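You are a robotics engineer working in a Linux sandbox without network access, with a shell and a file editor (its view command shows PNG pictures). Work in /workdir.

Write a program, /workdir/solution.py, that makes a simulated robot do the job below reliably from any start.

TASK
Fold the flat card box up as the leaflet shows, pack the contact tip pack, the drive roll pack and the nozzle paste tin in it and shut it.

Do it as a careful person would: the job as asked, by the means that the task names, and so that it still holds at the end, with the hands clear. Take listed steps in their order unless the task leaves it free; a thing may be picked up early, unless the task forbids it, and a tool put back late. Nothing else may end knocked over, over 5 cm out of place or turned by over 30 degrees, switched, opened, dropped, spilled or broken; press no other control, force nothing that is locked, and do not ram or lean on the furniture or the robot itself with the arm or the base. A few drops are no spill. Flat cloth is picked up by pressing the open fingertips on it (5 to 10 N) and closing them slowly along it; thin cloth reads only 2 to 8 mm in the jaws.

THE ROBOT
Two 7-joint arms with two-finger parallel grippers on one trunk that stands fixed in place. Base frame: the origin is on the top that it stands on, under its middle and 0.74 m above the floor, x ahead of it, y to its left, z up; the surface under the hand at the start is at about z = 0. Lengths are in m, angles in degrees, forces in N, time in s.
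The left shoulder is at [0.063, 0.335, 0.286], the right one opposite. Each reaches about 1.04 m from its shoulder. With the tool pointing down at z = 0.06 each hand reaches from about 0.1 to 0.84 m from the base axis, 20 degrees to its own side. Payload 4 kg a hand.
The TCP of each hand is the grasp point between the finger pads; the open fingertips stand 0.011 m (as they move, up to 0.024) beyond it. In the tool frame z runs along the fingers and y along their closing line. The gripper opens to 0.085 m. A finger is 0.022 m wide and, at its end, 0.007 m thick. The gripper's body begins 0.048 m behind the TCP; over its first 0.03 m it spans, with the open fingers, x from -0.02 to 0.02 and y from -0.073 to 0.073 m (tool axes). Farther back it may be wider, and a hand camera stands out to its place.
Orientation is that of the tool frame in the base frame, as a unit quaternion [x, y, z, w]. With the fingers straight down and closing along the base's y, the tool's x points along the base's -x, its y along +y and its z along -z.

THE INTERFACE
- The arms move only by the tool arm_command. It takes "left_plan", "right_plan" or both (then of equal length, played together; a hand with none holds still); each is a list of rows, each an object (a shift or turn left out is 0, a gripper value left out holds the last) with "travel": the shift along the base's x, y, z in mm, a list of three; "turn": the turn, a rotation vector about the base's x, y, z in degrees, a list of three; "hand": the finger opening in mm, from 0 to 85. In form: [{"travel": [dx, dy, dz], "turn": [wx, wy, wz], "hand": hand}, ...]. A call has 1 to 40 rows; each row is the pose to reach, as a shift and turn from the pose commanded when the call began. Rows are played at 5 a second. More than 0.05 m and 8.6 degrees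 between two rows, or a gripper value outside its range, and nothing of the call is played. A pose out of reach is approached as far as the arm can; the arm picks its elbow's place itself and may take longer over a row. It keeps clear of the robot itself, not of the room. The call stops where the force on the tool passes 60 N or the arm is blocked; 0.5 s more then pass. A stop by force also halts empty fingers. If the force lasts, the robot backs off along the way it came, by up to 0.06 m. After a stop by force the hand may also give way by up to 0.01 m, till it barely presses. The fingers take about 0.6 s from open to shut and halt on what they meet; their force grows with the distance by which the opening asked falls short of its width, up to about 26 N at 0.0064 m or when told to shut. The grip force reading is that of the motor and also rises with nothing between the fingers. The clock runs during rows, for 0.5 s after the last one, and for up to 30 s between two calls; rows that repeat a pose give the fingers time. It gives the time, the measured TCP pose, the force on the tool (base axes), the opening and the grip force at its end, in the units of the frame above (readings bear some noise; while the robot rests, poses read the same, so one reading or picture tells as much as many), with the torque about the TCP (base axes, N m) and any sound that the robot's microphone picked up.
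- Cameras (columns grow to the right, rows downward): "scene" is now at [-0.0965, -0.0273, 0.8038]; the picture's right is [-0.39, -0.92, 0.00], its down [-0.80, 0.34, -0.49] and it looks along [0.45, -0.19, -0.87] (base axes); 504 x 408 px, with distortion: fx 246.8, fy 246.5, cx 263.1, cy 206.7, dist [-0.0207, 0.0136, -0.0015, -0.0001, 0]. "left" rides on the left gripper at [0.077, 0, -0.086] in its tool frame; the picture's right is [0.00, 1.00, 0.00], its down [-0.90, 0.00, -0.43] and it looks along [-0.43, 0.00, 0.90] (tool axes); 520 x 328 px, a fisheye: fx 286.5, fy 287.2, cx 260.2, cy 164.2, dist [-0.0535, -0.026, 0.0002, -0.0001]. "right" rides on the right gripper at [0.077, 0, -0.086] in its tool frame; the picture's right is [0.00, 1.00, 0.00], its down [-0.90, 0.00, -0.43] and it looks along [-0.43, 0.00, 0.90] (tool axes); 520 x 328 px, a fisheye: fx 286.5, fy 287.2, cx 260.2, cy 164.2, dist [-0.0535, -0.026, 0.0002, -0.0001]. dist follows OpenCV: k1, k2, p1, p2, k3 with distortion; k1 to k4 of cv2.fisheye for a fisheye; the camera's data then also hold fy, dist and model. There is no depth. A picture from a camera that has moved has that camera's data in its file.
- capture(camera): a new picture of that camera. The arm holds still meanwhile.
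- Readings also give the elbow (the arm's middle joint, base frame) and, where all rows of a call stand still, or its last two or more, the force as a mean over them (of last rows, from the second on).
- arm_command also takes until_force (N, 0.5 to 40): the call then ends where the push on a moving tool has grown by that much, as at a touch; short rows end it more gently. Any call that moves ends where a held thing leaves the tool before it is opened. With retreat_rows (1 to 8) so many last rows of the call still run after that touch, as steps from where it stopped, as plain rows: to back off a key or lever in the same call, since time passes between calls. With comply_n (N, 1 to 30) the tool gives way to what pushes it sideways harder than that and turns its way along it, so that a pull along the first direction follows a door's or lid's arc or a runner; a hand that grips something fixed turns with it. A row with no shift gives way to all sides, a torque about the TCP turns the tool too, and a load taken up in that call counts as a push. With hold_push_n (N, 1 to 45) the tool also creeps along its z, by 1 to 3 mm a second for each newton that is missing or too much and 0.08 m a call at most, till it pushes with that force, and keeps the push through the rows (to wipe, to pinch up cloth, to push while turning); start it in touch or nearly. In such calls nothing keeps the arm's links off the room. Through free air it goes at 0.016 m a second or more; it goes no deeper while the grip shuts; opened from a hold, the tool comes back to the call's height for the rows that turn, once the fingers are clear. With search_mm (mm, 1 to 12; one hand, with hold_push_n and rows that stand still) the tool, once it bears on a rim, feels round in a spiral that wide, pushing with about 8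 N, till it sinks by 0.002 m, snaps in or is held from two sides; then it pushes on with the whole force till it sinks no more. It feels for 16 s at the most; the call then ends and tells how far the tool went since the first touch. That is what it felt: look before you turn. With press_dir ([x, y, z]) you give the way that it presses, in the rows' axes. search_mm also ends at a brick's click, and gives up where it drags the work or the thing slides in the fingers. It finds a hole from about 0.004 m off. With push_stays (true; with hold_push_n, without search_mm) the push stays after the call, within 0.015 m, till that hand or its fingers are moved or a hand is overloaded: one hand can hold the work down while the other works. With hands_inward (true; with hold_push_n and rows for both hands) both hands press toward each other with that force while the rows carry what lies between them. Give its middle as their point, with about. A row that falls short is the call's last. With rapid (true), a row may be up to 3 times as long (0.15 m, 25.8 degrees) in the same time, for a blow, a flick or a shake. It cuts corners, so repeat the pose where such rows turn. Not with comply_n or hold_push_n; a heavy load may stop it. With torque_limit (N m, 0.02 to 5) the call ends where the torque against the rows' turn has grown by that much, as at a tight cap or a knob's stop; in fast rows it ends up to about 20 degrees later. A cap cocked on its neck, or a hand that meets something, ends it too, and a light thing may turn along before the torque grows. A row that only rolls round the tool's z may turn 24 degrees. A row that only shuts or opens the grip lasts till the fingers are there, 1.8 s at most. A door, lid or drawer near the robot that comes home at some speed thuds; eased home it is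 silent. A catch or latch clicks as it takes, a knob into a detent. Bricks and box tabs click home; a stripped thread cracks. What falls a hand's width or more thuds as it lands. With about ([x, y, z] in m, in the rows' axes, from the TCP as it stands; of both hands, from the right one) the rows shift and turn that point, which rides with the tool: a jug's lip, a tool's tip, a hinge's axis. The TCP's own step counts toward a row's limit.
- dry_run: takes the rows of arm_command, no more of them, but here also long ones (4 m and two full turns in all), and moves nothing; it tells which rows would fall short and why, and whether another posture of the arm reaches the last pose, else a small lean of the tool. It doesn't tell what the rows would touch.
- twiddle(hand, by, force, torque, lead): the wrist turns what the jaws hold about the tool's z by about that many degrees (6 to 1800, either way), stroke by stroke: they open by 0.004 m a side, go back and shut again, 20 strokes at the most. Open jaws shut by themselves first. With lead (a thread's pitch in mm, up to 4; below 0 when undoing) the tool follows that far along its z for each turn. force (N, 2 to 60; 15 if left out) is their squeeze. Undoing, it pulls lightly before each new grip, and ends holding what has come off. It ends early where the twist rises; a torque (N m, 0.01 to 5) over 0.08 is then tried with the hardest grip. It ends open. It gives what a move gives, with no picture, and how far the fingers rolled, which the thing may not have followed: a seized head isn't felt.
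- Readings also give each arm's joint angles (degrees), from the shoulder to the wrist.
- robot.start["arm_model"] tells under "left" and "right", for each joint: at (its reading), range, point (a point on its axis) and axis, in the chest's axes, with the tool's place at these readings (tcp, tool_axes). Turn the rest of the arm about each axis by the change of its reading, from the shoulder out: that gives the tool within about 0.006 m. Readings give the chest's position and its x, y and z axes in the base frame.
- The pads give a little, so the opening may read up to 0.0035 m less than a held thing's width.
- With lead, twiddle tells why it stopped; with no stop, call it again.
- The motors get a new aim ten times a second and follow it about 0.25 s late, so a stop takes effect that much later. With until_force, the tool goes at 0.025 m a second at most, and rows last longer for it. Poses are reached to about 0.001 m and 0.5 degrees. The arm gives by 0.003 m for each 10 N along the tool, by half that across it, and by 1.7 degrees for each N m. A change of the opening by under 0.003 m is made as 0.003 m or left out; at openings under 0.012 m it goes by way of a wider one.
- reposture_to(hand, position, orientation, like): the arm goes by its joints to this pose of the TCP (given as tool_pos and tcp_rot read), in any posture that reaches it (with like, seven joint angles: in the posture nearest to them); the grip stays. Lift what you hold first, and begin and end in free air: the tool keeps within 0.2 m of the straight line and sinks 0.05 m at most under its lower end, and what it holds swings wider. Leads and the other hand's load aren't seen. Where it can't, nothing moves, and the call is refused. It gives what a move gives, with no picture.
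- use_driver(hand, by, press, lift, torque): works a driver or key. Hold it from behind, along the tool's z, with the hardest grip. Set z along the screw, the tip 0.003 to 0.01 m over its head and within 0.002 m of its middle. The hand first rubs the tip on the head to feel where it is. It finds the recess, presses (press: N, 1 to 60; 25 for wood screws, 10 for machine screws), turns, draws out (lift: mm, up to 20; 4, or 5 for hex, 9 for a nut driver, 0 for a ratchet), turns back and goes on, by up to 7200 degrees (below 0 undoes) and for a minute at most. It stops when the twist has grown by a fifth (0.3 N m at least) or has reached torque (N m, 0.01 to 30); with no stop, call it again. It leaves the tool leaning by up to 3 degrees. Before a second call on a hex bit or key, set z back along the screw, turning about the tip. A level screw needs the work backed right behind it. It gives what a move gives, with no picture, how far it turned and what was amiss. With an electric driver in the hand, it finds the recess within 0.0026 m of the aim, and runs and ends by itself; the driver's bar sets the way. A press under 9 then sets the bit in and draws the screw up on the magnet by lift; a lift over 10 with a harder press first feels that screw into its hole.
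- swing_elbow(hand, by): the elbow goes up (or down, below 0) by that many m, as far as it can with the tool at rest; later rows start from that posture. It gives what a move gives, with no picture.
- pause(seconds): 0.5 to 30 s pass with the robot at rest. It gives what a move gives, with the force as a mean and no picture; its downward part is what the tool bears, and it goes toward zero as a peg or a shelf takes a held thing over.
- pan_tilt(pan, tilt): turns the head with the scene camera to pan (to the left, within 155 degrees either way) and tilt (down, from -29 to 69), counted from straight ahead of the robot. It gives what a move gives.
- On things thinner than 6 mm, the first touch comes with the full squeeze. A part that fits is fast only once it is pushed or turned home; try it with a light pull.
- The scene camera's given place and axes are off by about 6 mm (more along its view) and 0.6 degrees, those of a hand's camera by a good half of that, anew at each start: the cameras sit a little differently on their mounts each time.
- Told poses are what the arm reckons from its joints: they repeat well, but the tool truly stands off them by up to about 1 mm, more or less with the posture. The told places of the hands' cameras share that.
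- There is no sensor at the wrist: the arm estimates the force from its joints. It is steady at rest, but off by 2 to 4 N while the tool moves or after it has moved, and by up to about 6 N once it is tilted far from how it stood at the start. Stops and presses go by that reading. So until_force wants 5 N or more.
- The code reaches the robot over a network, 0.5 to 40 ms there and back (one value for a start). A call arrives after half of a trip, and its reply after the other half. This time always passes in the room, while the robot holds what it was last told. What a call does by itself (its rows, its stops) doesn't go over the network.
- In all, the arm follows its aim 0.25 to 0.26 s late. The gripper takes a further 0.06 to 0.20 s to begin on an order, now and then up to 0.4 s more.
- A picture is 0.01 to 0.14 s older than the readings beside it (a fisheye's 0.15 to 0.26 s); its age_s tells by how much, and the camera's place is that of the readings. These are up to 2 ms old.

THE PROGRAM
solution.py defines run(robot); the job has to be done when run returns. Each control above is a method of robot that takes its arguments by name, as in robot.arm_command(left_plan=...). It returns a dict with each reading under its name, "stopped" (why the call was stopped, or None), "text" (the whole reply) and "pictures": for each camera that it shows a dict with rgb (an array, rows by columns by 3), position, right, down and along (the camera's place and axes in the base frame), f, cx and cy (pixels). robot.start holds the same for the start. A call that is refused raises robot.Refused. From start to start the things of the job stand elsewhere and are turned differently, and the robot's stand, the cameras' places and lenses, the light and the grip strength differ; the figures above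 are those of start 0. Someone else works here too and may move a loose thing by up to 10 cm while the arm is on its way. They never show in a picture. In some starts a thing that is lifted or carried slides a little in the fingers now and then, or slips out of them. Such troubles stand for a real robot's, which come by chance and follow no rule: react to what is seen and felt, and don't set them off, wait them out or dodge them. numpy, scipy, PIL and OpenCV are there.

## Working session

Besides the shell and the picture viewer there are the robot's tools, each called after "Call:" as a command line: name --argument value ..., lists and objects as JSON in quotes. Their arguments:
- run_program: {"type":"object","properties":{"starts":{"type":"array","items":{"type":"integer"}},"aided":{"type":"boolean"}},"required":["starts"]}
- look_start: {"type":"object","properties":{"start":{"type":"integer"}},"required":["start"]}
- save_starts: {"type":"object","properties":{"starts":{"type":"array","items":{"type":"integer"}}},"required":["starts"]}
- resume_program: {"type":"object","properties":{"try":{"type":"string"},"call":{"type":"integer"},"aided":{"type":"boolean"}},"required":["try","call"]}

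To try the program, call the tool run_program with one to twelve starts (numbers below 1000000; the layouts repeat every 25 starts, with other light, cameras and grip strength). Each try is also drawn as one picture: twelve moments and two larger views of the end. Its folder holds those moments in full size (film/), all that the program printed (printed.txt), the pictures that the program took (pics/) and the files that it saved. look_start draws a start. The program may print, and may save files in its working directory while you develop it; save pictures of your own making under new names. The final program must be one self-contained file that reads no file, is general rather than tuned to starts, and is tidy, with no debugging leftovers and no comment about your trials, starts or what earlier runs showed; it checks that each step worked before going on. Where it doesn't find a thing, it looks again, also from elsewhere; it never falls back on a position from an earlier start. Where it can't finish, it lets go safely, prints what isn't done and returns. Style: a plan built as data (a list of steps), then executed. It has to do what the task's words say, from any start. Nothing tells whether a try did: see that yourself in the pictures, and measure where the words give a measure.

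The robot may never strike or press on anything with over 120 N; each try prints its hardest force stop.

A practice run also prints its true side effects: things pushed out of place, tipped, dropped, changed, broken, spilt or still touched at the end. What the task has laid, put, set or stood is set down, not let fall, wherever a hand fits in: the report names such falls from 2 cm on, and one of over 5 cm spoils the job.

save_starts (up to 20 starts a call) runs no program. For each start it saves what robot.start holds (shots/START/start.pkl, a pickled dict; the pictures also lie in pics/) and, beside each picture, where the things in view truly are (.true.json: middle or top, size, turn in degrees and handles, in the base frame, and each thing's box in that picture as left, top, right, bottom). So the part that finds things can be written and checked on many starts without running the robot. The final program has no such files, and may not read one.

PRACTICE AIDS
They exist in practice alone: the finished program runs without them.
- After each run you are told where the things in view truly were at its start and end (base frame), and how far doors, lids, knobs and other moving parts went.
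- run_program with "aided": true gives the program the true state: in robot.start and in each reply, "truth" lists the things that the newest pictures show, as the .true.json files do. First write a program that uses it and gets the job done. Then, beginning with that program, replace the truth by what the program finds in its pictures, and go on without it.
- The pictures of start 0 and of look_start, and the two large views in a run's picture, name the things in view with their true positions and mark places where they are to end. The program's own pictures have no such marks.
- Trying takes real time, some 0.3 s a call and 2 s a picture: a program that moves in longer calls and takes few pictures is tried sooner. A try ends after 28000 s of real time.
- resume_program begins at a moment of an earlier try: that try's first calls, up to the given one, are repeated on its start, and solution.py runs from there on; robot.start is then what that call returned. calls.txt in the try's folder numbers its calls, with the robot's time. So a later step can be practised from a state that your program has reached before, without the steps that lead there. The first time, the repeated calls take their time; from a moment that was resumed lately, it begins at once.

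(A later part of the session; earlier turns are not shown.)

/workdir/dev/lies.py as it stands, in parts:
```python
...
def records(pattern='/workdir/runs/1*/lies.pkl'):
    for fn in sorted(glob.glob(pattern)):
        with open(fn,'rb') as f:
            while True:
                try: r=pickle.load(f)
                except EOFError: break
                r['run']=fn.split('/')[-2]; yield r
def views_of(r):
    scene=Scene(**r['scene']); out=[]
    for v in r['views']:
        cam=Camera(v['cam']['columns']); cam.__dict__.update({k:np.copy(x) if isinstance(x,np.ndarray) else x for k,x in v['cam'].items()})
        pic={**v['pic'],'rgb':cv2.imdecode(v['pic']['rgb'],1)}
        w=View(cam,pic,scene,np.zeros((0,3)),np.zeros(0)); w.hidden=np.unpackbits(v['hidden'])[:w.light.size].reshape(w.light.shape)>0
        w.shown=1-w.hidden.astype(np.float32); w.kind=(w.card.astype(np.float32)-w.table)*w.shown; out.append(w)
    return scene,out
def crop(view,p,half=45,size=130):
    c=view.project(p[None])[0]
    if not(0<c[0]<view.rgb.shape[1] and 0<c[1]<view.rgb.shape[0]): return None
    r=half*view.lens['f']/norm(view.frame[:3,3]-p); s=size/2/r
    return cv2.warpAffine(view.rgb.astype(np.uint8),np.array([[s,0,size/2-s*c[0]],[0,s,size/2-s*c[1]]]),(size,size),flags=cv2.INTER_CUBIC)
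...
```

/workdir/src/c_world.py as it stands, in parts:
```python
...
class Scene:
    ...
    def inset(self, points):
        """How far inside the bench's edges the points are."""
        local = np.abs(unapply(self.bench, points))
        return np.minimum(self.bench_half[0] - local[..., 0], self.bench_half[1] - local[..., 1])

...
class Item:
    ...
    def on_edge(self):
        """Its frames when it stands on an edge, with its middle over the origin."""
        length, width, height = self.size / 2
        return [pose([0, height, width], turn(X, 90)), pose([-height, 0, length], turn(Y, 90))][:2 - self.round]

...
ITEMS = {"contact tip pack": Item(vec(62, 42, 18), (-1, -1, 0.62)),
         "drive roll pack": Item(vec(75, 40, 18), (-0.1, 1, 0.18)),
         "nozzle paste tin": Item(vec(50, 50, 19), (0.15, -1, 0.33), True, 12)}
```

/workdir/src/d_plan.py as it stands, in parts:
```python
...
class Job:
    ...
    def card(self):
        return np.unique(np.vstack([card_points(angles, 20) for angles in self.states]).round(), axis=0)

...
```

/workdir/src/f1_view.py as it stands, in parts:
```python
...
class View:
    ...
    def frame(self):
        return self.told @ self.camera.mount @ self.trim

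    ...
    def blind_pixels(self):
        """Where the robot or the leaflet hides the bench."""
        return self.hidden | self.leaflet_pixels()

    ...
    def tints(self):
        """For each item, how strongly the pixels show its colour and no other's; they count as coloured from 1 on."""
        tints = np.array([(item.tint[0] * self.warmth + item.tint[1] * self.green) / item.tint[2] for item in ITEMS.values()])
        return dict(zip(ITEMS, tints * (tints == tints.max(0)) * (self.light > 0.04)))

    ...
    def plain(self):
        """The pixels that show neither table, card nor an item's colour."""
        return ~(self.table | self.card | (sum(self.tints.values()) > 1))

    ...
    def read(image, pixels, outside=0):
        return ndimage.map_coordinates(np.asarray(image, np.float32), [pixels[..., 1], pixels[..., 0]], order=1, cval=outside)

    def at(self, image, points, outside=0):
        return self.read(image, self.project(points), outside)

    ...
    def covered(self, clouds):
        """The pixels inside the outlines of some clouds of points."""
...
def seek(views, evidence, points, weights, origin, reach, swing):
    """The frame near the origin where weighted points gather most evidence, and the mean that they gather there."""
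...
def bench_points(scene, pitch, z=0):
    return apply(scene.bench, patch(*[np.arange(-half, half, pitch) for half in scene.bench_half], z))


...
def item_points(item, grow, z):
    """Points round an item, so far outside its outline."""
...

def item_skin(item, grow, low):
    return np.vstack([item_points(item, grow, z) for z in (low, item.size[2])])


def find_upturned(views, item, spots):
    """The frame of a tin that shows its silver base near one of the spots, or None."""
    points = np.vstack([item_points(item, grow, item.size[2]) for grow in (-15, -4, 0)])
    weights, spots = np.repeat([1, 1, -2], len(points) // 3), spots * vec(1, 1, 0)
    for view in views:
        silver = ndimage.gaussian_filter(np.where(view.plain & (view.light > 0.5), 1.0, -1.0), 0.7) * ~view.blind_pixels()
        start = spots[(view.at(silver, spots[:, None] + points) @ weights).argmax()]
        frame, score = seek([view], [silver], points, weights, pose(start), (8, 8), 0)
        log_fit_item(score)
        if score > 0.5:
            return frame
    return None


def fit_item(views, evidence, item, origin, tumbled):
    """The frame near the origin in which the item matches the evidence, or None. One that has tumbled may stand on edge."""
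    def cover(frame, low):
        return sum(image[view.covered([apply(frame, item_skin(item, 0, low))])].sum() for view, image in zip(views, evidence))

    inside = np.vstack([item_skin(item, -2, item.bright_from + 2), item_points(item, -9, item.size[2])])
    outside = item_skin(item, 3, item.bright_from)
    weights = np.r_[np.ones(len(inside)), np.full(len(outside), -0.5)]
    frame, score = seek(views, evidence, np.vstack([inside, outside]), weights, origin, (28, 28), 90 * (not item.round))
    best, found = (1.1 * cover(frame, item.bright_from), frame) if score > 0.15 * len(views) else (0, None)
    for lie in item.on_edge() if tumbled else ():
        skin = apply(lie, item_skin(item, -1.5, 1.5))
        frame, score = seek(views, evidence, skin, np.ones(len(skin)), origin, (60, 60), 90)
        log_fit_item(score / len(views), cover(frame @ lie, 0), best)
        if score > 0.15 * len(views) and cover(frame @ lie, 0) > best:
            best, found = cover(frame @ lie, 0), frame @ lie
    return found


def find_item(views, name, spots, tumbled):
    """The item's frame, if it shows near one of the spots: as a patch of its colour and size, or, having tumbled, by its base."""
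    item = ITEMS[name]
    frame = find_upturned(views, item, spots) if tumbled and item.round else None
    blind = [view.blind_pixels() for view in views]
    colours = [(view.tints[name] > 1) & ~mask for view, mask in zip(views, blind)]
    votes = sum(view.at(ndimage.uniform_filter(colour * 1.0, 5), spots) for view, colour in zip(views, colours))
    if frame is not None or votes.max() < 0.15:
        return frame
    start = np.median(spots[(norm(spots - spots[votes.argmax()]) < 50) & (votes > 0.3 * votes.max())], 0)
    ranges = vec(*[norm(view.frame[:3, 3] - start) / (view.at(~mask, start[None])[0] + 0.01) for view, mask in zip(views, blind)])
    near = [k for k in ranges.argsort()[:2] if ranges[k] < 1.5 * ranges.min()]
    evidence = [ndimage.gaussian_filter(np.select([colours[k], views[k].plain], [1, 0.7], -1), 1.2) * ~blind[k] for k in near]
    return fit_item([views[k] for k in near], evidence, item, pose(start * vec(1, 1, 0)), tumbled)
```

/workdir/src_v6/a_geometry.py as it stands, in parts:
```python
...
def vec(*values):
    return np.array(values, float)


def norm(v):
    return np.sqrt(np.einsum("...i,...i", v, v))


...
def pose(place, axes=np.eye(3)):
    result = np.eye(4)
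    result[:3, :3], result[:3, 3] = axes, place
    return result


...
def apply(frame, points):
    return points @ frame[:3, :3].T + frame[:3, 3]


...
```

```bash
cd /workdir; cat dev/lies.py dev/t_lies.py dev/v_lies.py dev/x_lies.py; cat dev/debug.py; sed -n 120,159p src/c_world.py
```

```text
import pickle,glob,sys,os,numpy as np,cv2
os.environ.setdefault('MOCK','/tmp/lies')
src=''.join(open(f).read() for f in sorted(glob.glob('/workdir/src/[a-i]*.py')))
exec(src)
def records(pattern='/workdir/runs/1*/lies.pkl'):
    for fn in sorted(glob.glob(pattern)):
        with open(fn,'rb') as f:
            while True:
                try: r=pickle.load(f)
                except EOFError: break
                r['run']=fn.split('/')[-2]; yield r
def views_of(r):
    scene=Scene(**r['scene']); out=[]
    for v in r['views']:
        cam=Camera(v['cam']['columns']); cam.__dict__.update({k:np.copy(x) if isinstance(x,np.ndarray) else x for k,x in v['cam'].items()})
        pic={**v['pic'],'rgb':cv2.imdecode(v['pic']['rgb'],1)}
        w=View(cam,pic,scene,np.zeros((0,3)),np.zeros(0)); w.hidden=np.unpackbits(v['hidden'])[:w.light.size].reshape(w.light.shape)>0
        w.shown=1-w.hidden.astype(np.float32); w.kind=(w.card.astype(np.float32)-w.table)*w.shown; out.append(w)
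    return scene,out
def crop(view,p,half=45,size=130):
    c=view.project(p[None])[0]
    if not(0<c[0]<view.rgb.shape[1] and 0<c[1]<view.rgb.shape[0]): return None
    r=half*view.lens['f']/norm(view.frame[:3,3]-p); s=size/2/r
    return cv2.warpAffine(view.rgb.astype(np.uint8),np.array([[s,0,size/2-s*c[0]],[0,s,size/2-s*c[1]]]),(size,size),flags=cv2.INTER_CUBIC)
if __name__=='__main__':
    tiles=[]
    for k,r in enumerate(records()):
        if not r['truth']: continue
        p=np.array(r['truth']['centre'])*1000; scene,views=views_of(r)
        got=[(v,crop(v,p,55)) for v in views]; got=[(v,t) for v,t in got if t is not None and v.at(v.shown,p[None])[0]>0]
        for v,t in got[:1]:
            cv2.putText(t,f"{k} {r['tag']}",(2,12),0,.42,(255,255,0)); tiles.append(t)
    n=12; tiles+=[np.zeros_like(tiles[0])]*(-len(tiles)%n)
    cv2.imwrite('/workdir/pics/lies.png',np.vstack([np.hstack(tiles[i:i+n]) for i in range(0,len(tiles),n)])[...,::-1])
exec(open('/workdir/dev/lies.py').read().split("if __name__")[0])
L=[]
def log_fit_item(*a): L.append(tuple(np.round(a,2)))
bad=n=0
for k,r in enumerate(records(*sys.argv[1:2])):
    name=r['name']; scene,views=views_of(r); it=ITEMS[name]; F=r['frame']
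    if F is None: continue
    mid=apply(F,it.size[2]/2*Z)
    if r['truth']: F=F.copy(); F[:2,3]+=np.array(r['truth']['centre'][:2])*1000-mid[:2]; mid=apply(F,it.size[2]/2*Z)
    spots=bench_points(scene,8,14); L.clear()
    f=find_item(views,name,spots[scene.inset(spots)>25],True); n+=1
    if f is None: res='NONE'; ok=False
    else:
        g=it.likeness(f,F); d=apply(g,it.size[2]/2*Z)-mid; a=apart(F,g)[1]; res=f'{norm(d):.1f} mm {a:.0f} deg'; ok=norm(d)<6 and a<10
    bad+=not ok
    if not ok or os.environ.get('ALL'): print(k,r['run'][4:],name[:3],r['tag'],res,[tuple(map(float,x)) for x in L],'' if ok else '<<<')
print(bad,'bad of',n)
exec(open('/workdir/dev/lies.py').read().split("if __name__")[0])
want=[int(a) for a in sys.argv[1:]]; tiles=[]
for k,r in enumerate(records()):
    if k not in want: continue
    name=r['name']; scene,views=views_of(r); it=ITEMS[name]; mid=apply(r['frame'],it.size[2]/2*Z)
    spots=bench_points(scene,8,14); spots=spots[scene.inset(spots)>25]
    s=silver_spot(views,it,spots) if it.round else None
    if isinstance(s,np.ndarray) and s.ndim==2: s=s[:3,3]
    p=mid if s is None else s
    v=min(views,key=lambda v:norm(v.frame[:3,3]-p)/(v.at(v.shown,p[None])[0]+.01))
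    a=crop(v,p,70,190); rgb=v.rgb
    v.rgb=np.select([v.blind_pixels()[...,None],(v.tints[name]>1)[...,None],v.table[...,None],v.card[...,None],v.plain[...,None]],[vec(0,0,0),vec(255,0,255),vec(0,0,200),vec(150,100,0),vec(255,255,255)],vec(0,255,0)); b=crop(v,p,70,190)
    cv2.putText(a,f"{k} {r['tag']} {'' if s is None else 'silver'}",(2,12),0,.42,(255,255,0)); tiles.append(np.vstack([a,b]))
cv2.imwrite('/workdir/pics/lies.png',np.hstack(tiles)[...,::-1])


def keep(cell,name,tag,views):
    T=fresh_truth(); FRESH.clear()
    rec=dict(name=name,tag=tag,frame=cell.scene.items.get(name),truth=T.get(name),scene=cell.scene.__dict__,
             views=[dict(pic={**v.lens,'rgb':cv2.imencode('.png',v.lens['rgb'])[1]},hidden=np.packbits(v.hidden),cam=v.camera.__dict__) for v in views])
    if not MOCK:
        with open('lies.pkl','ab') as f: pickle.dump(rec,f)
    t=T.get(name); f=cell.scene.items.get(name)
    log('   ',tag,name[:3],t and np.round(np.array(t['centre'])*1000),None if f is None else apply(f,ITEMS[name].size[2]/2*Z).round())
    if t and f is not None and tag[-1]!='H':
        f=f.copy(); f[:2,3]+=np.array(t['centre'][:2])*1000-apply(f,ITEMS[name].size[2]/2*Z)[:2]; cell.scene.items[name]=f
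def pictures(cell,name,tag,head=False):
    rng=np.random.default_rng(int(cell.rig.reading['clock'])); way=None
    for off in (0,70,130):
        p=cell.scene.items[name][:3,3]*vec(1,1,0); aim=p+turn(Z,rng.uniform(0,360))@(off*X)
        way=cell.view(aim,330,unlike=way)
        if way: FRESH.clear(); keep(cell,name,tag,cell.eyes.look(aim,[way.hand]))
    if head:
        cell.stand_clear(); FRESH.clear(); cell.eyes.look_round(); keep(cell,name,tag+'H',cell.eyes.panorama)
class StandUp(SetAside):
    lie=0
    def job(self,shape,scene):
        spots=bench_points(scene,60)
        spots=spots[(scene.inset(spots)>130)&(scene.distance(spots+20*Z)>90)&(norm(spots-scene.box[:3,3])>380)]
        now=scene.place_of(self.name)
        places=[(np.linalg.inv(scene.box)@flat_pose(*spot[:2],yaw)@ITEMS[self.name].on_edge()[self.lie],norm(spot-now[:3,3])/2000) for spot in spots for yaw in range(0,360,45)]
        job=PackingJob(self.name,places,list(product((0,1),(-38,38))),self.tried,shape,scene)
        job.works=[w for w in job.works if comes_from_above(w.poses[1])]
        for w in job.works: w.poses[0]=shifted(w.poses[1],80*Z)
        job.moves_with_box=False
        return job
def carry_out(cell,step):
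    choice=step.job(cell.shape,cell.scene).choose(cell.scene.box,cell.scene)
    if not choice.work: raise Trouble('no way')
    log('  carry',type(step).__name__,step.name,choice.work.hand,choice.work.detail['grasp'],round(choice.merit,2))
    step.perform(cell,choice)
def _run(robot):
    global RIG
    cell=Cell(robot); RIG=cell.rig
    cell.take_stock(); real=cell.eyes.watch_item; odd={}
    def watch(name,hand,within):
        if name not in odd: return real(name,hand,within)
        before=cell.scene.items[name]; FRESH.clear(); keep(cell,name,odd[name]+'W',cell.eyes.look(before[:3,3],[hand]))
        return cell.scene.items[name]@np.linalg.inv(before)
    cell.eyes.watch_item=watch
    k=int(abs(cell.scene.box[0,3]))%2
    for name,lie in (('nozzle paste tin',0),('contact tip pack',k),('drive roll pack',1-k)):
        try:
            step=StandUp(name); step.lie=lie; carry_out(cell,step); odd[name]=f'edge{lie}'
            pictures(cell,name,odd[name],True)
            cell.scene.items[name]=cell.scene.items[name]@ITEMS[name].turned_over()
            carry_out(cell,SetAside(name)); odd[name]='over'
            pictures(cell,name,'over',True)
            if ITEMS[name].round:
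                carry_out(cell,SetAside(name)); pictures(cell,name,'over',True)
        except (Trouble,ValueError) as e:
            log('setback',name,e); cell.let_go()


# ---------------------------------------------------------------- DEVELOPMENT ONLY
import time, json, pickle
np.set_printoptions(precision=1,suppress=True,linewidth=150)
def log(*a): print(*a)
def wrap(a): return (a+180)%360-180
def cpu(): return f'cpu {time.process_time():.0f}'
MOCK=False; VERBOSE=False; RIG=None
def log_reply(rig,o):
    if not MOCK:
        with open('contact.txt','a') as f:
            for h in HANDS: f.write(json.dumps(dict(h=h,t=o['clock'],aim=rig.aim[h].round(4).tolist(),m=rig.measured(h).round(4).tolist(),F=list(o[h+'_contact_force']),T=list(o[h+'_torque']),q=list(o[h+'_joint angles']),w=o[h+'_gripper_width'],stop=o['stopped']))+'\n')
    for l in o['text'].split('\n'):
        k=l.split(':')[0]
        if k in('clock','chest position','chest axes','head pan, tilt') or k.startswith(('left_','right_')) or 'joints allow' in k or 'as much as was asked' in l or not l: continue
        print('   !',o['clock'],l[:170])
def log_stride(rig,h,q):
    d=np.array(rig.reading[h+'_joint angles'])-q
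    if np.abs(d).max()>12 or VERBOSE: print('  stride',h,rig.reading['clock'],np.round(q),'off',np.round(d))
Tracker.place_error=lambda s: np.sqrt(np.diag(s.spread)[:3] @ vec(1, 1, 4))
def log_fit(tr,match,change): tr.match=match
def log_bear(rig,h,further,force):
    if VERBOSE: print('     bear',round(further,1),'want',force,'felt',-rig.force(h))
TN={'front wall':'front','wall top':'top','inner wall':'inner','back wall':'back','lid':'lid','lid flap':'flap'}
for _n,_s in(('right',1),('left',-1)):
    TN[_n+' side']=('side',_s); TN[_n+' lid wing']=('wing',_s); TN[_n+' front ear']=('ear',_s,-1); TN[_n+' back ear']=('ear',_s,1)
def short(k): return k if isinstance(k,str) else 'RL'[k[1]<0]+('' if len(k)<3 else 'bf'[k[2]<0])+k[0]
def read_truth(T):
    out=dict(angles={},items={})
    for t in T:
        if 'centre' not in t: continue
        n=t['name']; f=flat_pose(t['centre'][0]*1000,t['centre'][1]*1000,t.get('yaw',0))
        if 'now' in t: out['angles'][TN[n[14:]]]=t['now']
        elif n=='flat card box':
            tilt=t['tilt']; out['tilt']=tilt; out['box']=f@flat_pose(0,-WALL_Y*(1-cos_sin(tilt)[0]),0)
        elif n=='leaflet': out['leaflet']=f
        elif n in ITEMS: out['items'][n]=f; out[n]=t
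    return out
def peek(tag,only=('back','lid','flap','wing')):
    if MOCK: return
    T=read_truth(RIG.robot.capture(camera='left').get('truth',[])+RIG.robot.capture(camera='right').get('truth',[]))
    print('  peek',tag,' '.join(sorted(f'{short(k)}={v:.0f}' for k,v in T['angles'].items() if any(o in short(k) for o in only))),*[RIG.force(h) for h in HANDS])
_print=print
def print(*a,**k):
    if MOCK: return _print(*a,**k)
    with open('log.txt','a') as f: _print(*a,file=f)
    if LOUD or str(a[0]).startswith(('Setback','Traceback','Once more')) or (str(a[0]).startswith('Not done') and not SAID): _print(*a)
    if str(a[0]).startswith('Not done'): SAID.append(1)
LOUD=False; SAID=[]
def save_state(cell,plan):
    e=cell.eyes
    with open(MOCK+'.pkl' if MOCK else 'states.pkl','ab') as f: pickle.dump(dict(clock=cell.rig.reading['clock'],scene=cell.scene.__dict__,shape=cell.shape,packed=cell.packed,plan=[[str(s) for s in st] for st in plan],
        eyes={k:getattr(e,k,None) for k in('loose','unseen','lost','handled','last_seen')},spread=hasattr(e,'tracker') and e.tracker.spread,cams=hasattr(e,'tracker') and {k:c.__dict__ for k,c in e.tracker.cameras.items()},first=len(cell.first_looks)),f)
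def restore(robot,folder):
    global LOUD; LOUD=True
    S=[]
    with open('/workdir/runs/'+folder+'/states.pkl','rb') as f:
        while True:
            try: S.append(pickle.load(f))
            except EOFError: break
    s=[s for s in S if s['clock']<=robot.start['clock']+.05][-1]; cell=Cell(robot); cell.scene.__dict__.update(s['scene']); cell.shape,cell.packed=s['shape'],s['packed']
    cell.eyes.__dict__.update(s['eyes']); cell.eyes.tracker.spread=s['spread']; cell.first_looks=[]; cell.eyes.panorama=[None]
    for k,c in s['cams'].items(): cell.eyes.tracker.cameras[k].__dict__.update(c)
    names=sum(s['plan'],[]); plan=[[x for x in st if str(x) in names] for st in make_plan()]
    return cell,[st for st in plan if st]
_run=run
def run(robot):
    try: _run(robot)
    except Exception:
        import traceback; print('Traceback '+' | '.join(l.strip() for l in traceback.format_exc().split('\n') if l.strip() and not set(l.strip())<=set('~^'))[-420:])
TRUTH=dict(angles={},items={}); FRESH=[]; LOOK=[0]
def log_picture(eyes,camera,reply):
    global RIG; RIG=eyes.rig; t=reply.get('truth',[]); FRESH.extend(t)
    if MOCK: return
    pic=dict(reply['pictures'][camera]); pic['rgb']=cv2.imencode('.png',pic['rgb'])[1]; e=eyes
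    with open('looks.pkl','ab') as f:
        pickle.dump(dict(n=LOOK[0],cam=camera,pic=pic,truth=t,reading={k:v for k,v in e.rig.reading.items() if k not in('pictures','truth','text','arm_model')},scene=e.scene.__dict__,
            eyes={k:getattr(e,k) for k in('loose','unseen')},spread=e.tracker.spread,cams={k:c.__dict__ for k,c in e.tracker.cameras.items()}),f)
def log_leads(eyes,leads,fit): eyes.leads=leads; eyes.tracker.match=fit.match
def fresh_truth():
    T=read_truth(FRESH); TRUTH['angles'].update(T['angles']); TRUTH['items'].update(T['items']); return T
def log_box(eyes,tag):
    T=fresh_truth(); sc=eyes.scene; out=[]; FRESH.clear()
    if 'box' in T and sc.box is not None: out.append(f"err {unapply(T['box'],sc.box[:3,3])[:2]} {wrap(yaw_of(sc.box)-yaw_of(T['box'])):.1f}"+(f" TILT {T['tilt']}" if T['tilt']>2 else ''))
    for k in CREASES:
        a=sc.angles.get(k,0); t=T['angles'].get(k)
        if k in eyes.leads or (t is not None and abs(a-t)>5): out.append(f"{short(k)} {a:.0f}"+('' if t is None else f"({t:.0f})"+'!'*int(abs(a-t)>8))+(f" c{eyes.leads[k]:.0f}" if k in eyes.leads else '')+'?'*(k in eyes.unseen))
    log(f"  look {LOOK[0]} t{eyes.rig.reading['clock']:.0f} {'LOST ' if eyes.lost else ''}{tag} m{eyes.tracker.match:.2f} sd{eyes.tracker.place_error():.1f}",*out); LOOK[0]+=1
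def log_items(eyes,found):
    fresh_truth(); T=TRUTH
    if found: log('  items',LOOK[0],*[n[:3]+(f" {apart(f,T['items'][n])[0]:.1f}/{0 if ITEMS[n].round else (yaw_of(f)-yaw_of(T['items'][n])+90)%180-90:.0f}" if n in T['items'] else f' {f[:2,3]}') for n,f in found.items()])
    if found: LOOK[0]+=1
        gaps += [ITEMS[name].distance(points, frame) for name, frame in self.items.items()]
        return np.min(gaps, 0)

    def box_distance(self, points):
        local = unapply(self.box, points)
        return np.min([block_distance(local, *block) for block in panel_blocks(self.angles)], 0)


@dataclass
class Item:
    size: np.ndarray
    tint: tuple    # weights of warmth and greenness, and the least that their sum is on its coloured parts
    round: bool = False
    bright_from: float = 0    # below this height it mirrors the table

    def distance(self, points, frame):
        if self.round:
            local = unapply(frame, points)
            return np.maximum(norm(local[..., :2]) - self.size[0] / 2, np.abs(local[..., 2]) - self.size[2])
        return block_distance(points, frame, self.size * vec(.5, .5, 1))

    def on_edge(self):
        """Its frames when it stands on an edge, with its middle over the origin."""
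        length, width, height = self.size / 2
        return [pose([0, height, width], turn(X, 90)), pose([-height, 0, length], turn(Y, 90))][:2 - self.round]

    def turned_over(self):
        return pose(self.size[2] * Z, turn(X, 180))

    def likeness(self, frame, model):
        """Of the frames in which it fills the same space as in this one, that which is turned least from the model."""
        return min((frame @ flip @ flat_pose(0, 0, yaw) for flip in (np.eye(4), self.turned_over())
                    for yaw in range(0, 360, 2 if self.round else 180)), key=lambda same: apart(model, same)[1])


ITEMS = {"contact tip pack": Item(vec(62, 42, 18), (-1, -1, 0.62)),
         "drive roll pack": Item(vec(75, 40, 18), (-0.1, 1, 0.18)),
         "nozzle paste tin": Item(vec(50, 50, 19), (0.15, -1, 0.33), True, 12)}
```

```bash
cd /workdir; export OMP_NUM_THREADS=1 OPENBLAS_NUM_THREADS=1; time ALL=1 python3 dev/t_lies.py; python3 dev/lies.py; ls runs | tail -8
```

```text
0 start110 dri edge0 1.3 mm 0 deg [(0.93, 1492.48, 666.31), (0.63, 911.86, 1492.48)] 
1 start110 dri edge0 0.2 mm 0 deg [(0.87, 2026.07, 1668.98), (0.46, 558.21, 2026.07)] 
2 start110 dri edge0 1.4 mm 1 deg [(0.93, 1580.47, 1231.13), (0.55, 613.26, 1580.47)] 
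3 start110 dri edge0H 21.7 mm 90 deg [(0.56, 233.75, 260.82), (0.23, 126.59, 260.82)] <<<
4 start134 noz edge0 0.4 mm 1 deg [(0.48,), (0.28,), (0.44, 646.06, 0.0)] 
5 start134 noz edge0 150.4 mm 90 deg [(0.56,)] <<<
6 start134 noz edge0 119.3 mm 90 deg [(0.52,)] <<<
7 start134 noz edge0H 2.6 mm 13 deg [(0.22,), (0.27,), (0.47,), (0.47,), (0.35,), (0.57, 230.37, 190.34)] <<<
8 start134 noz edge0W 150.1 mm 90 deg [(0.54,)] <<<
9 start134 noz over 0.0 mm 1 deg [(0.69,)] 
10 start134 noz over 7.2 mm 1 deg [(0.5,), (0.46,), (0.67, 664.73, 1185.85)] <<<
11 start134 noz over 1.0 mm 1 deg [(0.81,)] 
12 start134 noz overH NONE [(0.21,), (0.29,), (0.46,), (0.48,), (0.4,)] <<<
13 start134 noz overW 2.2 mm 1 deg [(0.59,)] 
14 start134 noz over 1.0 mm 1 deg [(0.58,)] 
15 start134 noz over 283.9 mm 1 deg [(0.56,)] <<<
16 start134 noz over 2.0 mm 1 deg [(0.54,)] 
17 start134 noz overH NONE [(0.21,), (0.28,), (0.46,), (0.45,), (0.43,)] <<<
18 start134 con edge1 0.5 mm 0 deg [(0.25, 573.67, 0.0), (0.8, 919.37, 573.67)] 
19 start134 con edge1 15.3 mm 90 deg [(0.42, 710.12, 0.0), (0.37, 609.68, 710.12)] <<<
20 start134 con edge1 1.1 mm 1 deg [(0.36, 424.34, 44.36), (0.71, 897.27, 424.34)] 
21 start134 con edge1H 2.6 mm 1 deg [(-0.02, 76.32, 0.0), (0.37, 172.12, 0.0)] 
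22 start134 con edge1W 0.5 mm 1 deg [(0.46, 903.57, 1036.4), (0.87, 2459.38, 1036.4)] 
23 start134 con over 1.2 mm 1 deg [(0.8, 1057.13, 2294.91), (1.0, 1037.0, 2294.91)] 
24 start134 con over 1.9 mm 1 deg [(0.73, 1757.65, 2318.09), (0.78, 1643.77, 2318.09)] 
25 start134 con over 1.1 mm 1 deg [(0.61, 958.07, 1573.65), (0.5, 835.72, 1573.65)] 
26 start134 con overH 2.3 mm 1 deg [(0.72, 427.73, 515.22), (0.89, 410.79, 515.22)] 
27 start212 noz edge0 2.5 mm 3 deg [(0.42,), (0.36,), (0.26, 491.87, 0.0)] 
28 start212 noz edge0 2.0 mm 2 deg [(0.32,), (0.37,), (0.49, 1001.36, 629.77)] 
29 start212 noz edge0 15.8 mm 90 deg [(0.21,), (0.35,), (0.78, 40.62, 46.05)] <<<
30 start212 noz edge0H 15.7 mm 90 deg [(0.22,), (0.39,), (0.41,), (0.24,), (0.17,), (0.79, 112.99, 143.0)] <<<
31 start212 con edge0 2.8 mm 1 deg [(0.72, 1050.5, 87.47), (0.57, 718.35, 1050.5)] 
32 start212 con edge0 2.2 mm 0 deg [(0.57, 1269.34, 1161.21), (0.48, 635.02, 1269.34)] 
33 start212 con edge0 2.3 mm 0 deg [(0.81, 1400.72, 1161.54), (0.58, 711.48, 1400.72)] 
34 start212 con edge0H NONE [(-0.17, -38.92, 0.0), (-0.22, -49.48, 0.0)] <<<
35 start5003 noz edge0 4.8 mm 2 deg [(0.35,), (0.43,), (0.36, 620.01, 0.0)] 
36 start5003 noz edge0 16.4 mm 90 deg [(0.47,), (0.43,), (0.76, 1348.11, 1428.68)] <<<
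37 start5003 noz edge0 NONE [(0.42,), (0.44,), (0.14, -6.78, 0.0)] <<<
38 start5003 noz edge0H 15.6 mm 90 deg [(0.19,), (0.45,), (0.44,), (0.23,), (0.22,), (0.77, 134.27, 187.58)] <<<
39 start5003 dri edge1 1.3 mm 0 deg [(0.12, 343.49, 0.0), (0.93, 1277.96, 0.0)] 
40 start5003 dri edge1 2.6 mm 4 deg [(0.92, 1196.71, 1577.29), (0.88, 1798.99, 1577.29)] 
41 start5003 dri edge1 NONE [(0.04, 13.95, 0.0), (0.03, 15.36, 0.0)] <<<
42 start5003 dri edge1H 45.8 mm 94 deg [(0.72, 156.29, 270.76), (0.66, 165.74, 270.76)] <<<
18 bad of 43
104_start801110
104_start833936
104_start941137
104_start943441
105_start110
105_start134
105_start212
105_start5003
real	0m11.259s
user	0m10.375s
sys	0m0.868s
```

View /workdir/pics/lies.png

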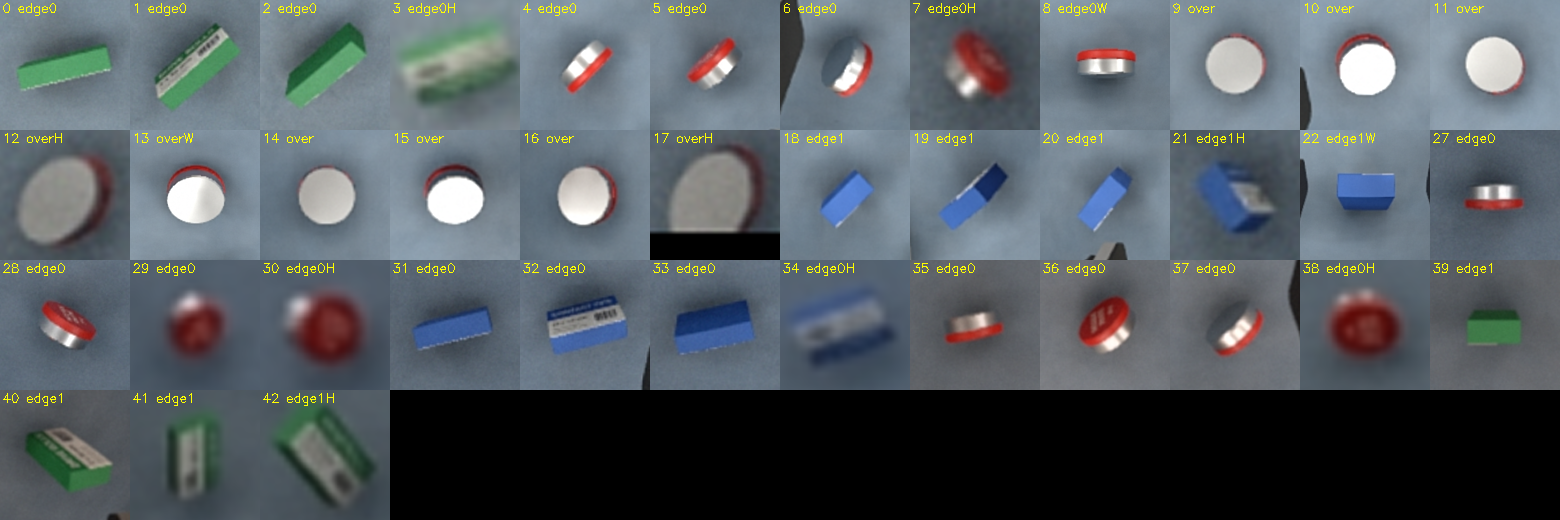

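```bash
cd /workdir; export OMP_NUM_THREADS=1 OPENBLAS_NUM_THREADS=1; cat > dev/v_lies.py <<'E'
exec(open('/workdir/dev/lies.py').read().split("if __name__")[0])
def log_fit_item(*a): pass
want=[int(a) for a in sys.argv[1:]]; tiles=[]
for k,r in enumerate(records()):
    if k not in want: continue
    name=r['name']; scene,views=views_of(r); it=ITEMS[name]; mid=apply(r['frame'],it.size[2]/2*Z)
    spots=bench_points(scene,8,14); spots=spots[scene.inset(spots)>25]
    f=find_item(views,name,spots,True)
    p=mid if f is None else apply(f,it.size[2]/2*Z)
    v=min(views,key=lambda v:norm(v.frame[:3,3]-p)/(v.at(v.shown,p[None])[0]+.01))
    a=crop(v,p,70,190); rgb=v.rgb
    v.rgb=np.select([v.blind_pixels()[...,None],(v.tints[name]>1)[...,None],v.table[...,None],v.card[...,None],v.plain[...,None]],[vec(0,0,0),vec(255,0,255),vec(0,0,200),vec(150,100,0),vec(255,255,255)],vec(0,255,0)); b=crop(v,p,70,190)
    cv2.putText(a,f"{k} {r['tag']}",(2,12),0,.42,(255,255,0)); tiles.append(np.vstack([a,b]))
cv2.imwrite('/workdir/pics/lies.png',np.hstack(tiles)[...,::-1])
E
python3 dev/v_lies.py 5 6 8 15 10 36 37 19
```

```text
(no output)
```

View /workdir/pics/lies.png

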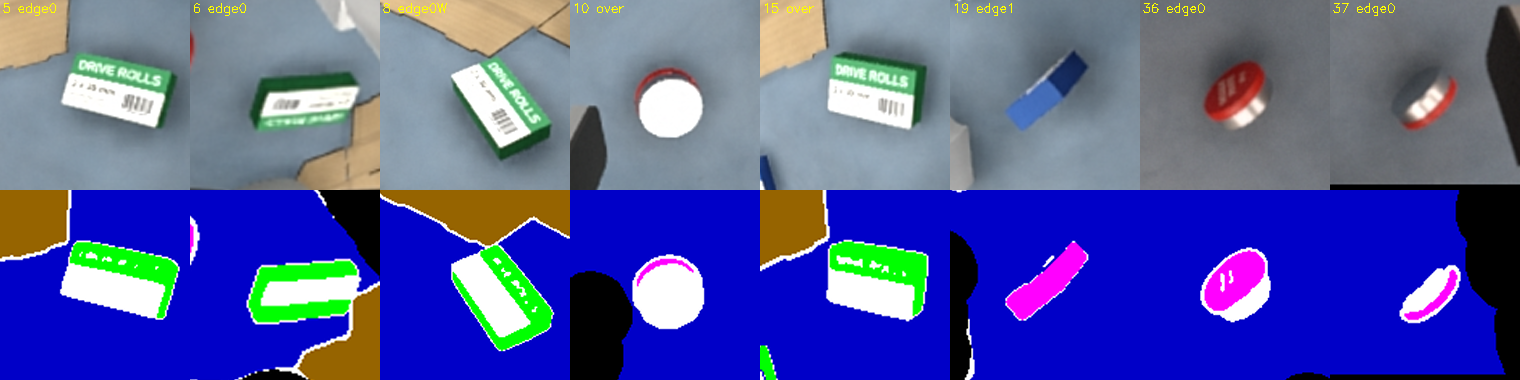

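```bash
cd /workdir; export OMP_NUM_THREADS=1 OPENBLAS_NUM_THREADS=1; python3 - <<'E'
p='src/f1_view.py'; s=open(p).read()
a=s.index('def find_upturned'); b=s.index('def fit_item')
s=s[:a]+'''def find_upturned(views, item, spots):
    """The frame of a tin that shows its silver base near one of the spots, or None."""
    points = np.vstack([item_points(item, grow, item.size[2]) for grow in (-17, -10, -5, 0, 6)])
    weights, spots = np.repeat([1, 1, 1, -0.5, -1], len(points) // 5), spots * vec(1, 1, 0)
    for view in views:
        silver = ndimage.gaussian_filter(1.0 * (view.plain & (view.light > 0.5) & ~view.blind_pixels()), 0.5)
        start = spots[(view.at(silver, spots[:, None] + points) @ weights).argmax()]
        frame, score = seek([view], [silver], points, weights, pose(start), (8, 8), 0)
        log_fit_item(score)
        if score > 0.55:
            return frame
    return None


'''+s[b:]
open(p,'w').write(s)
E
ALL=1 python3 dev/t_lies.py | grep noz; ls runs/*/looks.pkl | wc -l; ls -la runs/*/looks.pkl | tail -5; cat dev/t_item2.py | head -40; df -h /workdir | tail -1
```

```text
4 start134 noz edge0 0.4 mm 1 deg [(0.43,), (0.31,), (0.44, 646.06, 0.0)] 
5 start134 noz edge0 1.4 mm 0 deg [(0.46,), (0.46,), (0.51, 667.91, 217.65)] 
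6 start134 noz edge0 NONE [(0.41,), (0.47,), (0.02, 123.74, 0.0)] <<<
7 start134 noz edge0H 2.6 mm 13 deg [(0.2,), (0.24,), (0.48,), (0.47,), (0.31,), (0.57, 230.37, 190.34)] <<<
8 start134 noz edge0W 8.8 mm 16 deg [(0.43,), (0.48,), (0.23, 607.78, 0.0)] <<<
9 start134 noz over 0.0 mm 1 deg [(0.64,)] 
10 start134 noz over 2.8 mm 1 deg [(0.61,)] 
11 start134 noz over 1.0 mm 1 deg [(0.65,)] 
12 start134 noz overH 1.0 mm 1 deg [(0.18,), (0.26,), (0.6,)] 
13 start134 noz overW 1.4 mm 1 deg [(0.62,)] 
14 start134 noz over 1.0 mm 1 deg [(0.62,)] 
15 start134 noz over 3.2 mm 1 deg [(0.61,)] 
16 start134 noz over 4.0 mm 1 deg [(0.61,)] 
17 start134 noz overH 1.4 mm 1 deg [(0.18,), (0.26,), (0.6,)] 
27 start212 noz edge0 2.5 mm 3 deg [(0.41,), (0.42,), (0.26, 491.87, 0.0)] 
28 start212 noz edge0 2.0 mm 2 deg [(0.27,), (0.44,), (0.49, 1001.36, 629.77)] 
29 start212 noz edge0 15.8 mm 90 deg [(0.26,), (0.42,), (0.78, 40.62, 46.05)] <<<
30 start212 noz edge0H 15.7 mm 90 deg [(0.24,), (0.46,), (0.45,), (0.22,), (0.07,), (0.79, 112.99, 143.0)] <<<
35 start5003 noz edge0 4.8 mm 2 deg [(0.27,), (0.44,), (0.36, 620.01, 0.0)] 
36 start5003 noz edge0 16.4 mm 90 deg [(0.44,), (0.44,), (0.76, 1348.11, 1428.68)] <<<
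37 start5003 noz edge0 NONE [(0.36,), (0.45,), (0.14, -6.78, 0.0)] <<<
38 start5003 noz edge0H 15.6 mm 90 deg [(0.14,), (0.45,), (0.46,), (0.2,), (0.13,), (0.77, 134.27, 187.58)] <<<
109
-rw-r--r-- 1 agent agent 46086523 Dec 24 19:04 runs/097_start7156/looks.pkl
-rw-r--r-- 1 agent agent 11297705 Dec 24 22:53 runs/105_start110/looks.pkl
-rw-r--r-- 1 agent agent 25791458 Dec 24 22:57 runs/105_start134/looks.pkl
-rw-r--r-- 1 agent agent 13556591 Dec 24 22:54 runs/105_start212/looks.pkl
-rw-r--r-- 1 agent agent 11323574 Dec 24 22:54 runs/105_start5003/looks.pkl
import sys; sys.path.insert(0,'/workdir/dev')
from t_item import *
d='runs/098_start13312'; names=sorted((f[:-4] for f in os.listdir(d+'/pics') if f.endswith('png')),key=lambda n:int(n.split('_')[0]))
sc=Scene(); cams={k:Camera(None) for k in('left','right','scene')}
sc.leaflet=flat_pose(-900,900,0)
none=(np.zeros((1,3))+1e4,np.ones(1)); st=pickle.load(open('shots/12/start.pkl','rb')); arms=bodies(st)
V={}
for n in names[3:]:
    k=int(n.split('_')[0])
    if k>641: break
    v=View(cams[n.split('_')[1]],pic(d,n),sc,*(arms if k<20 else none))
    if k>600 or k<20: V[n]=v
print(list(V))
P=list(V.values())[:5]
b,h=find_bench(P); sc.bench,sc.bench_half=b,h; print(b[:2,3],yaw_of(b),h,sc.inset(vec(430,-714,0)))
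ims=[]
sq=np.vstack([np.linspace(a,c,80) for a,c in (((-1,-1,0),(1,-1,0)),((1,-1,0),(1,1,0)),((1,1,0),(-1,1,0)),((-1,1,0),(-1,-1,0)))])
for v in P[:3]:
    im=v.rgb.astype(np.uint8).copy(); im[v.hidden]//=2; draw(im,v,apply(b,sq*[*h,0]),(255,0,0)); ims.append(im)
spots=patch(np.arange(200,700,8),np.arange(-800,-400,8),14)
for a in [n for n in V if 'right' in n][:3]:
    bb=f'{int(a[:3])+1}_scene'
    for sel in ([a,bb],[a],[bb]):
        f=find_item([V[k] for k in sel],'contact tip pack',spots); print(sel,None if f is None else (f[:2,3],round(yaw_of(f))))
    v=V[a]; im=v.rgb.astype(np.uint8).copy(); draw(im,v,apply(b,sq*[*h,0]),(255,0,0)); ims.append(im)
tile(ims[:6],3)
/dev/vda        252G   15G   67G  19% /
```

```bash
cd /workdir; export OMP_NUM_THREADS=1 OPENBLAS_NUM_THREADS=1; python3 dev/v_lies.py 4 5 6 8 27 28 35 37
```

```text
(no output)
```

View /workdir/pics/lies.png

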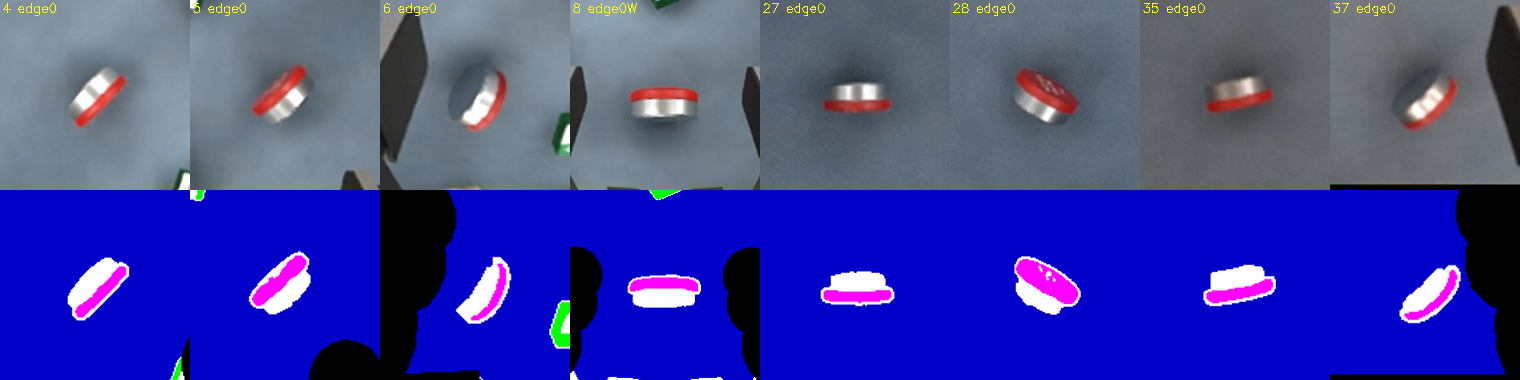

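```bash
cd /workdir; export OMP_NUM_THREADS=1 OPENBLAS_NUM_THREADS=1; python3 - <<'E'
p='src/f1_view.py'; s=open(p).read()
a=s.index('def fit_item'); b=s.index('def find_item')
s=s[:a]+'''def fit_item(views, evidence, item, origin, tumbled):
    """The frame near the origin in which the item matches the evidence, or None. One that has tumbled may stand on edge."""
    def fit(inside, outside, reach, swing):
        weights = np.r_[np.ones(len(inside)), np.full(len(outside), -0.5)]
        frame, score = seek(views, evidence, np.vstack([inside, outside]), weights, origin, (reach, reach), swing)
        cover = sum(image[view.covered([apply(frame, outside)])].sum() for view, image in zip(views, evidence))
        log_fit_item(score / len(views), cover)
        return frame, cover if score > 0.15 * len(views) else -np.inf

    inside = np.vstack([item_skin(item, -2, item.bright_from + 2), item_points(item, -9, item.size[2])])
    fits = [fit(inside, item_skin(item, 3, item.bright_from), 28, 90 * (not item.round))]
    for lie in item.on_edge() if tumbled else ():
        inside, outside = [apply(lie, item_skin(item, grow, -grow, item.size[2] + grow)) for grow in (-2, 2)]
        frame, cover = fit(*[points[points[:, 2] > 20 * item.round - 3] for points in (inside, outside)], 60, 90)
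        fits.append((frame @ lie, cover))
    frame, cover = max(fits, key=lambda fit: fit[1])
    return frame if cover > -np.inf else None


'''+s[b:]
s=s.replace('''def item_skin(item, grow, low):
    return np.vstack([item_points(item, grow, z) for z in (low, item.size[2])])''','''def item_skin(item, grow, low, high=None):
    return np.vstack([item_points(item, grow, z) for z in (low, high or item.size[2])])''')
open(p,'w').write(s)
E
ALL=1 python3 dev/t_lies.py | sed 's/(0\.[0-9]*,), *//g'
```

```text
0 start110 dri edge0 0.9 mm 0 deg [(0.27, 199.55), (0.71, 1476.15), (0.62, 730.21)] 
1 start110 dri edge0 0.7 mm 1 deg [(0.58, 1160.97), (0.65, 1857.97), (0.36, 559.3)] 
2 start110 dri edge0 0.7 mm 0 deg [(0.51, 821.03), (0.65, 1502.5), (0.35, 709.58)] 
3 start110 dri edge0H 21.7 mm 90 deg [(0.44, 242.59), (0.32, 242.21), (0.14, 117.63)] <<<
4 start134 noz edge0 0.4 mm 1 deg [(0.09, -277.76), (0.6, 527.69)] 
5 start134 noz edge0 2.6 mm 1 deg [(0.18, -106.12), (0.5, 701.19)] 
6 start134 noz edge0 2.9 mm 12 deg [(0.13, -122.07), (0.4, 120.96)] <<<
7 start134 noz edge0H 4.3 mm 6 deg [(0.26, 107.61), (0.43, 236.42)] 
8 start134 noz edge0W 2.2 mm 5 deg [(0.07, -640.8), (0.55, 688.14)] 
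9 start134 noz over 0.0 mm 1 deg [(0.64,)] 
10 start134 noz over 2.8 mm 1 deg [(0.61,)] 
11 start134 noz over 1.0 mm 1 deg [(0.65,)] 
12 start134 noz overH 1.0 mm 1 deg [(0.6,)] 
13 start134 noz overW 1.4 mm 1 deg [(0.62,)] 
14 start134 noz over 1.0 mm 1 deg [(0.62,)] 
15 start134 noz over 3.2 mm 1 deg [(0.61,)] 
16 start134 noz over 4.0 mm 1 deg [(0.61,)] 
17 start134 noz overH 1.4 mm 1 deg [(0.6,)] 
18 start134 con edge1 0.2 mm 1 deg [(0.1, -719.72), (0.39, 455.54), (0.74, 736.04)] 
19 start134 con edge1 13.8 mm 90 deg [(0.15, -397.97), (0.62, 518.79), (0.65, 512.45)] <<<
20 start134 con edge1 0.5 mm 1 deg [(0.24, -166.84), (0.56, 476.22), (0.8, 649.77)] 
21 start134 con edge1H 2.5 mm 2 deg [(0.03, -263.92), (0.18, 37.53), (0.39, 111.98)] 
22 start134 con edge1W 0.8 mm 0 deg [(0.23, -49.2), (0.36, 1140.1), (0.72, 1782.26)] 
23 start134 con over 1.2 mm 1 deg [(0.86, 1721.88), (0.59, 1024.04), (0.66, 979.83)] 
24 start134 con over 1.9 mm 1 deg [(0.76, 1785.78), (0.53, 1768.15), (0.56, 1350.72)] 
25 start134 con over 1.1 mm 1 deg [(0.69, 1160.43), (0.42, 1042.75), (0.39, 772.3)] 
26 start134 con overH 14.0 mm 91 deg [(0.58, 396.81), (0.42, 421.46), (0.42, 419.56)] <<<
27 start212 noz edge0 4.3 mm 2 deg [(0.09, -419.92), (0.48, 339.99)] 
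28 start212 noz edge0 4.3 mm 20 deg [(0.27, 242.27), (0.49, 810.55)] <<<
29 start212 noz edge0 15.8 mm 90 deg [(0.47, 50.49), (0.38, 41.03)] <<<
30 start212 noz edge0H 15.7 mm 90 deg [(0.49, 143.67), (0.4, 131.59)] <<<
31 start212 con edge0 1.4 mm 1 deg [(0.22, -352.29), (0.75, 827.87), (0.64, 600.91)] 
32 start212 con edge0 0.6 mm 1 deg [(0.51, 777.59), (0.54, 1021.35), (0.34, 258.34)] 
33 start212 con edge0 1.4 mm 0 deg [(0.63, 784.02), (0.71, 1169.21), (0.44, 528.46)] 
34 start212 con edge0H NONE [(0.01, -77.26), (0.01, -76.43), (0.0, -99.58)] <<<
35 start5003 noz edge0 0.4 mm 0 deg [(0.12, -266.32), (0.48, 464.4)] 
36 start5003 noz edge0 1.4 mm 13 deg [(0.64, 1050.86), (0.63, 1156.45)] <<<
37 start5003 noz edge0 2.3 mm 2 deg [(0.12, -222.57), (0.37, 134.04)] 
38 start5003 noz edge0H 15.6 mm 90 deg [(0.52, 183.88), (0.41, 151.92)] <<<
39 start5003 dri edge1 0.7 mm 1 deg [(0.1, -521.28), (0.25, 273.21), (0.68, 1110.26)] 
40 start5003 dri edge1 2.1 mm 5 deg [(0.58, 1393.88), (0.49, 1471.07), (0.6, 1593.79)] 
41 start5003 dri edge1 NONE [(0.05, -401.7), (0.14, -124.01), (0.1, -131.63)] <<<
42 start5003 dri edge1H 45.8 mm 94 deg [(0.49, 254.22), (0.33, 140.25), (0.36, 248.66)] <<<
12 bad of 43
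```

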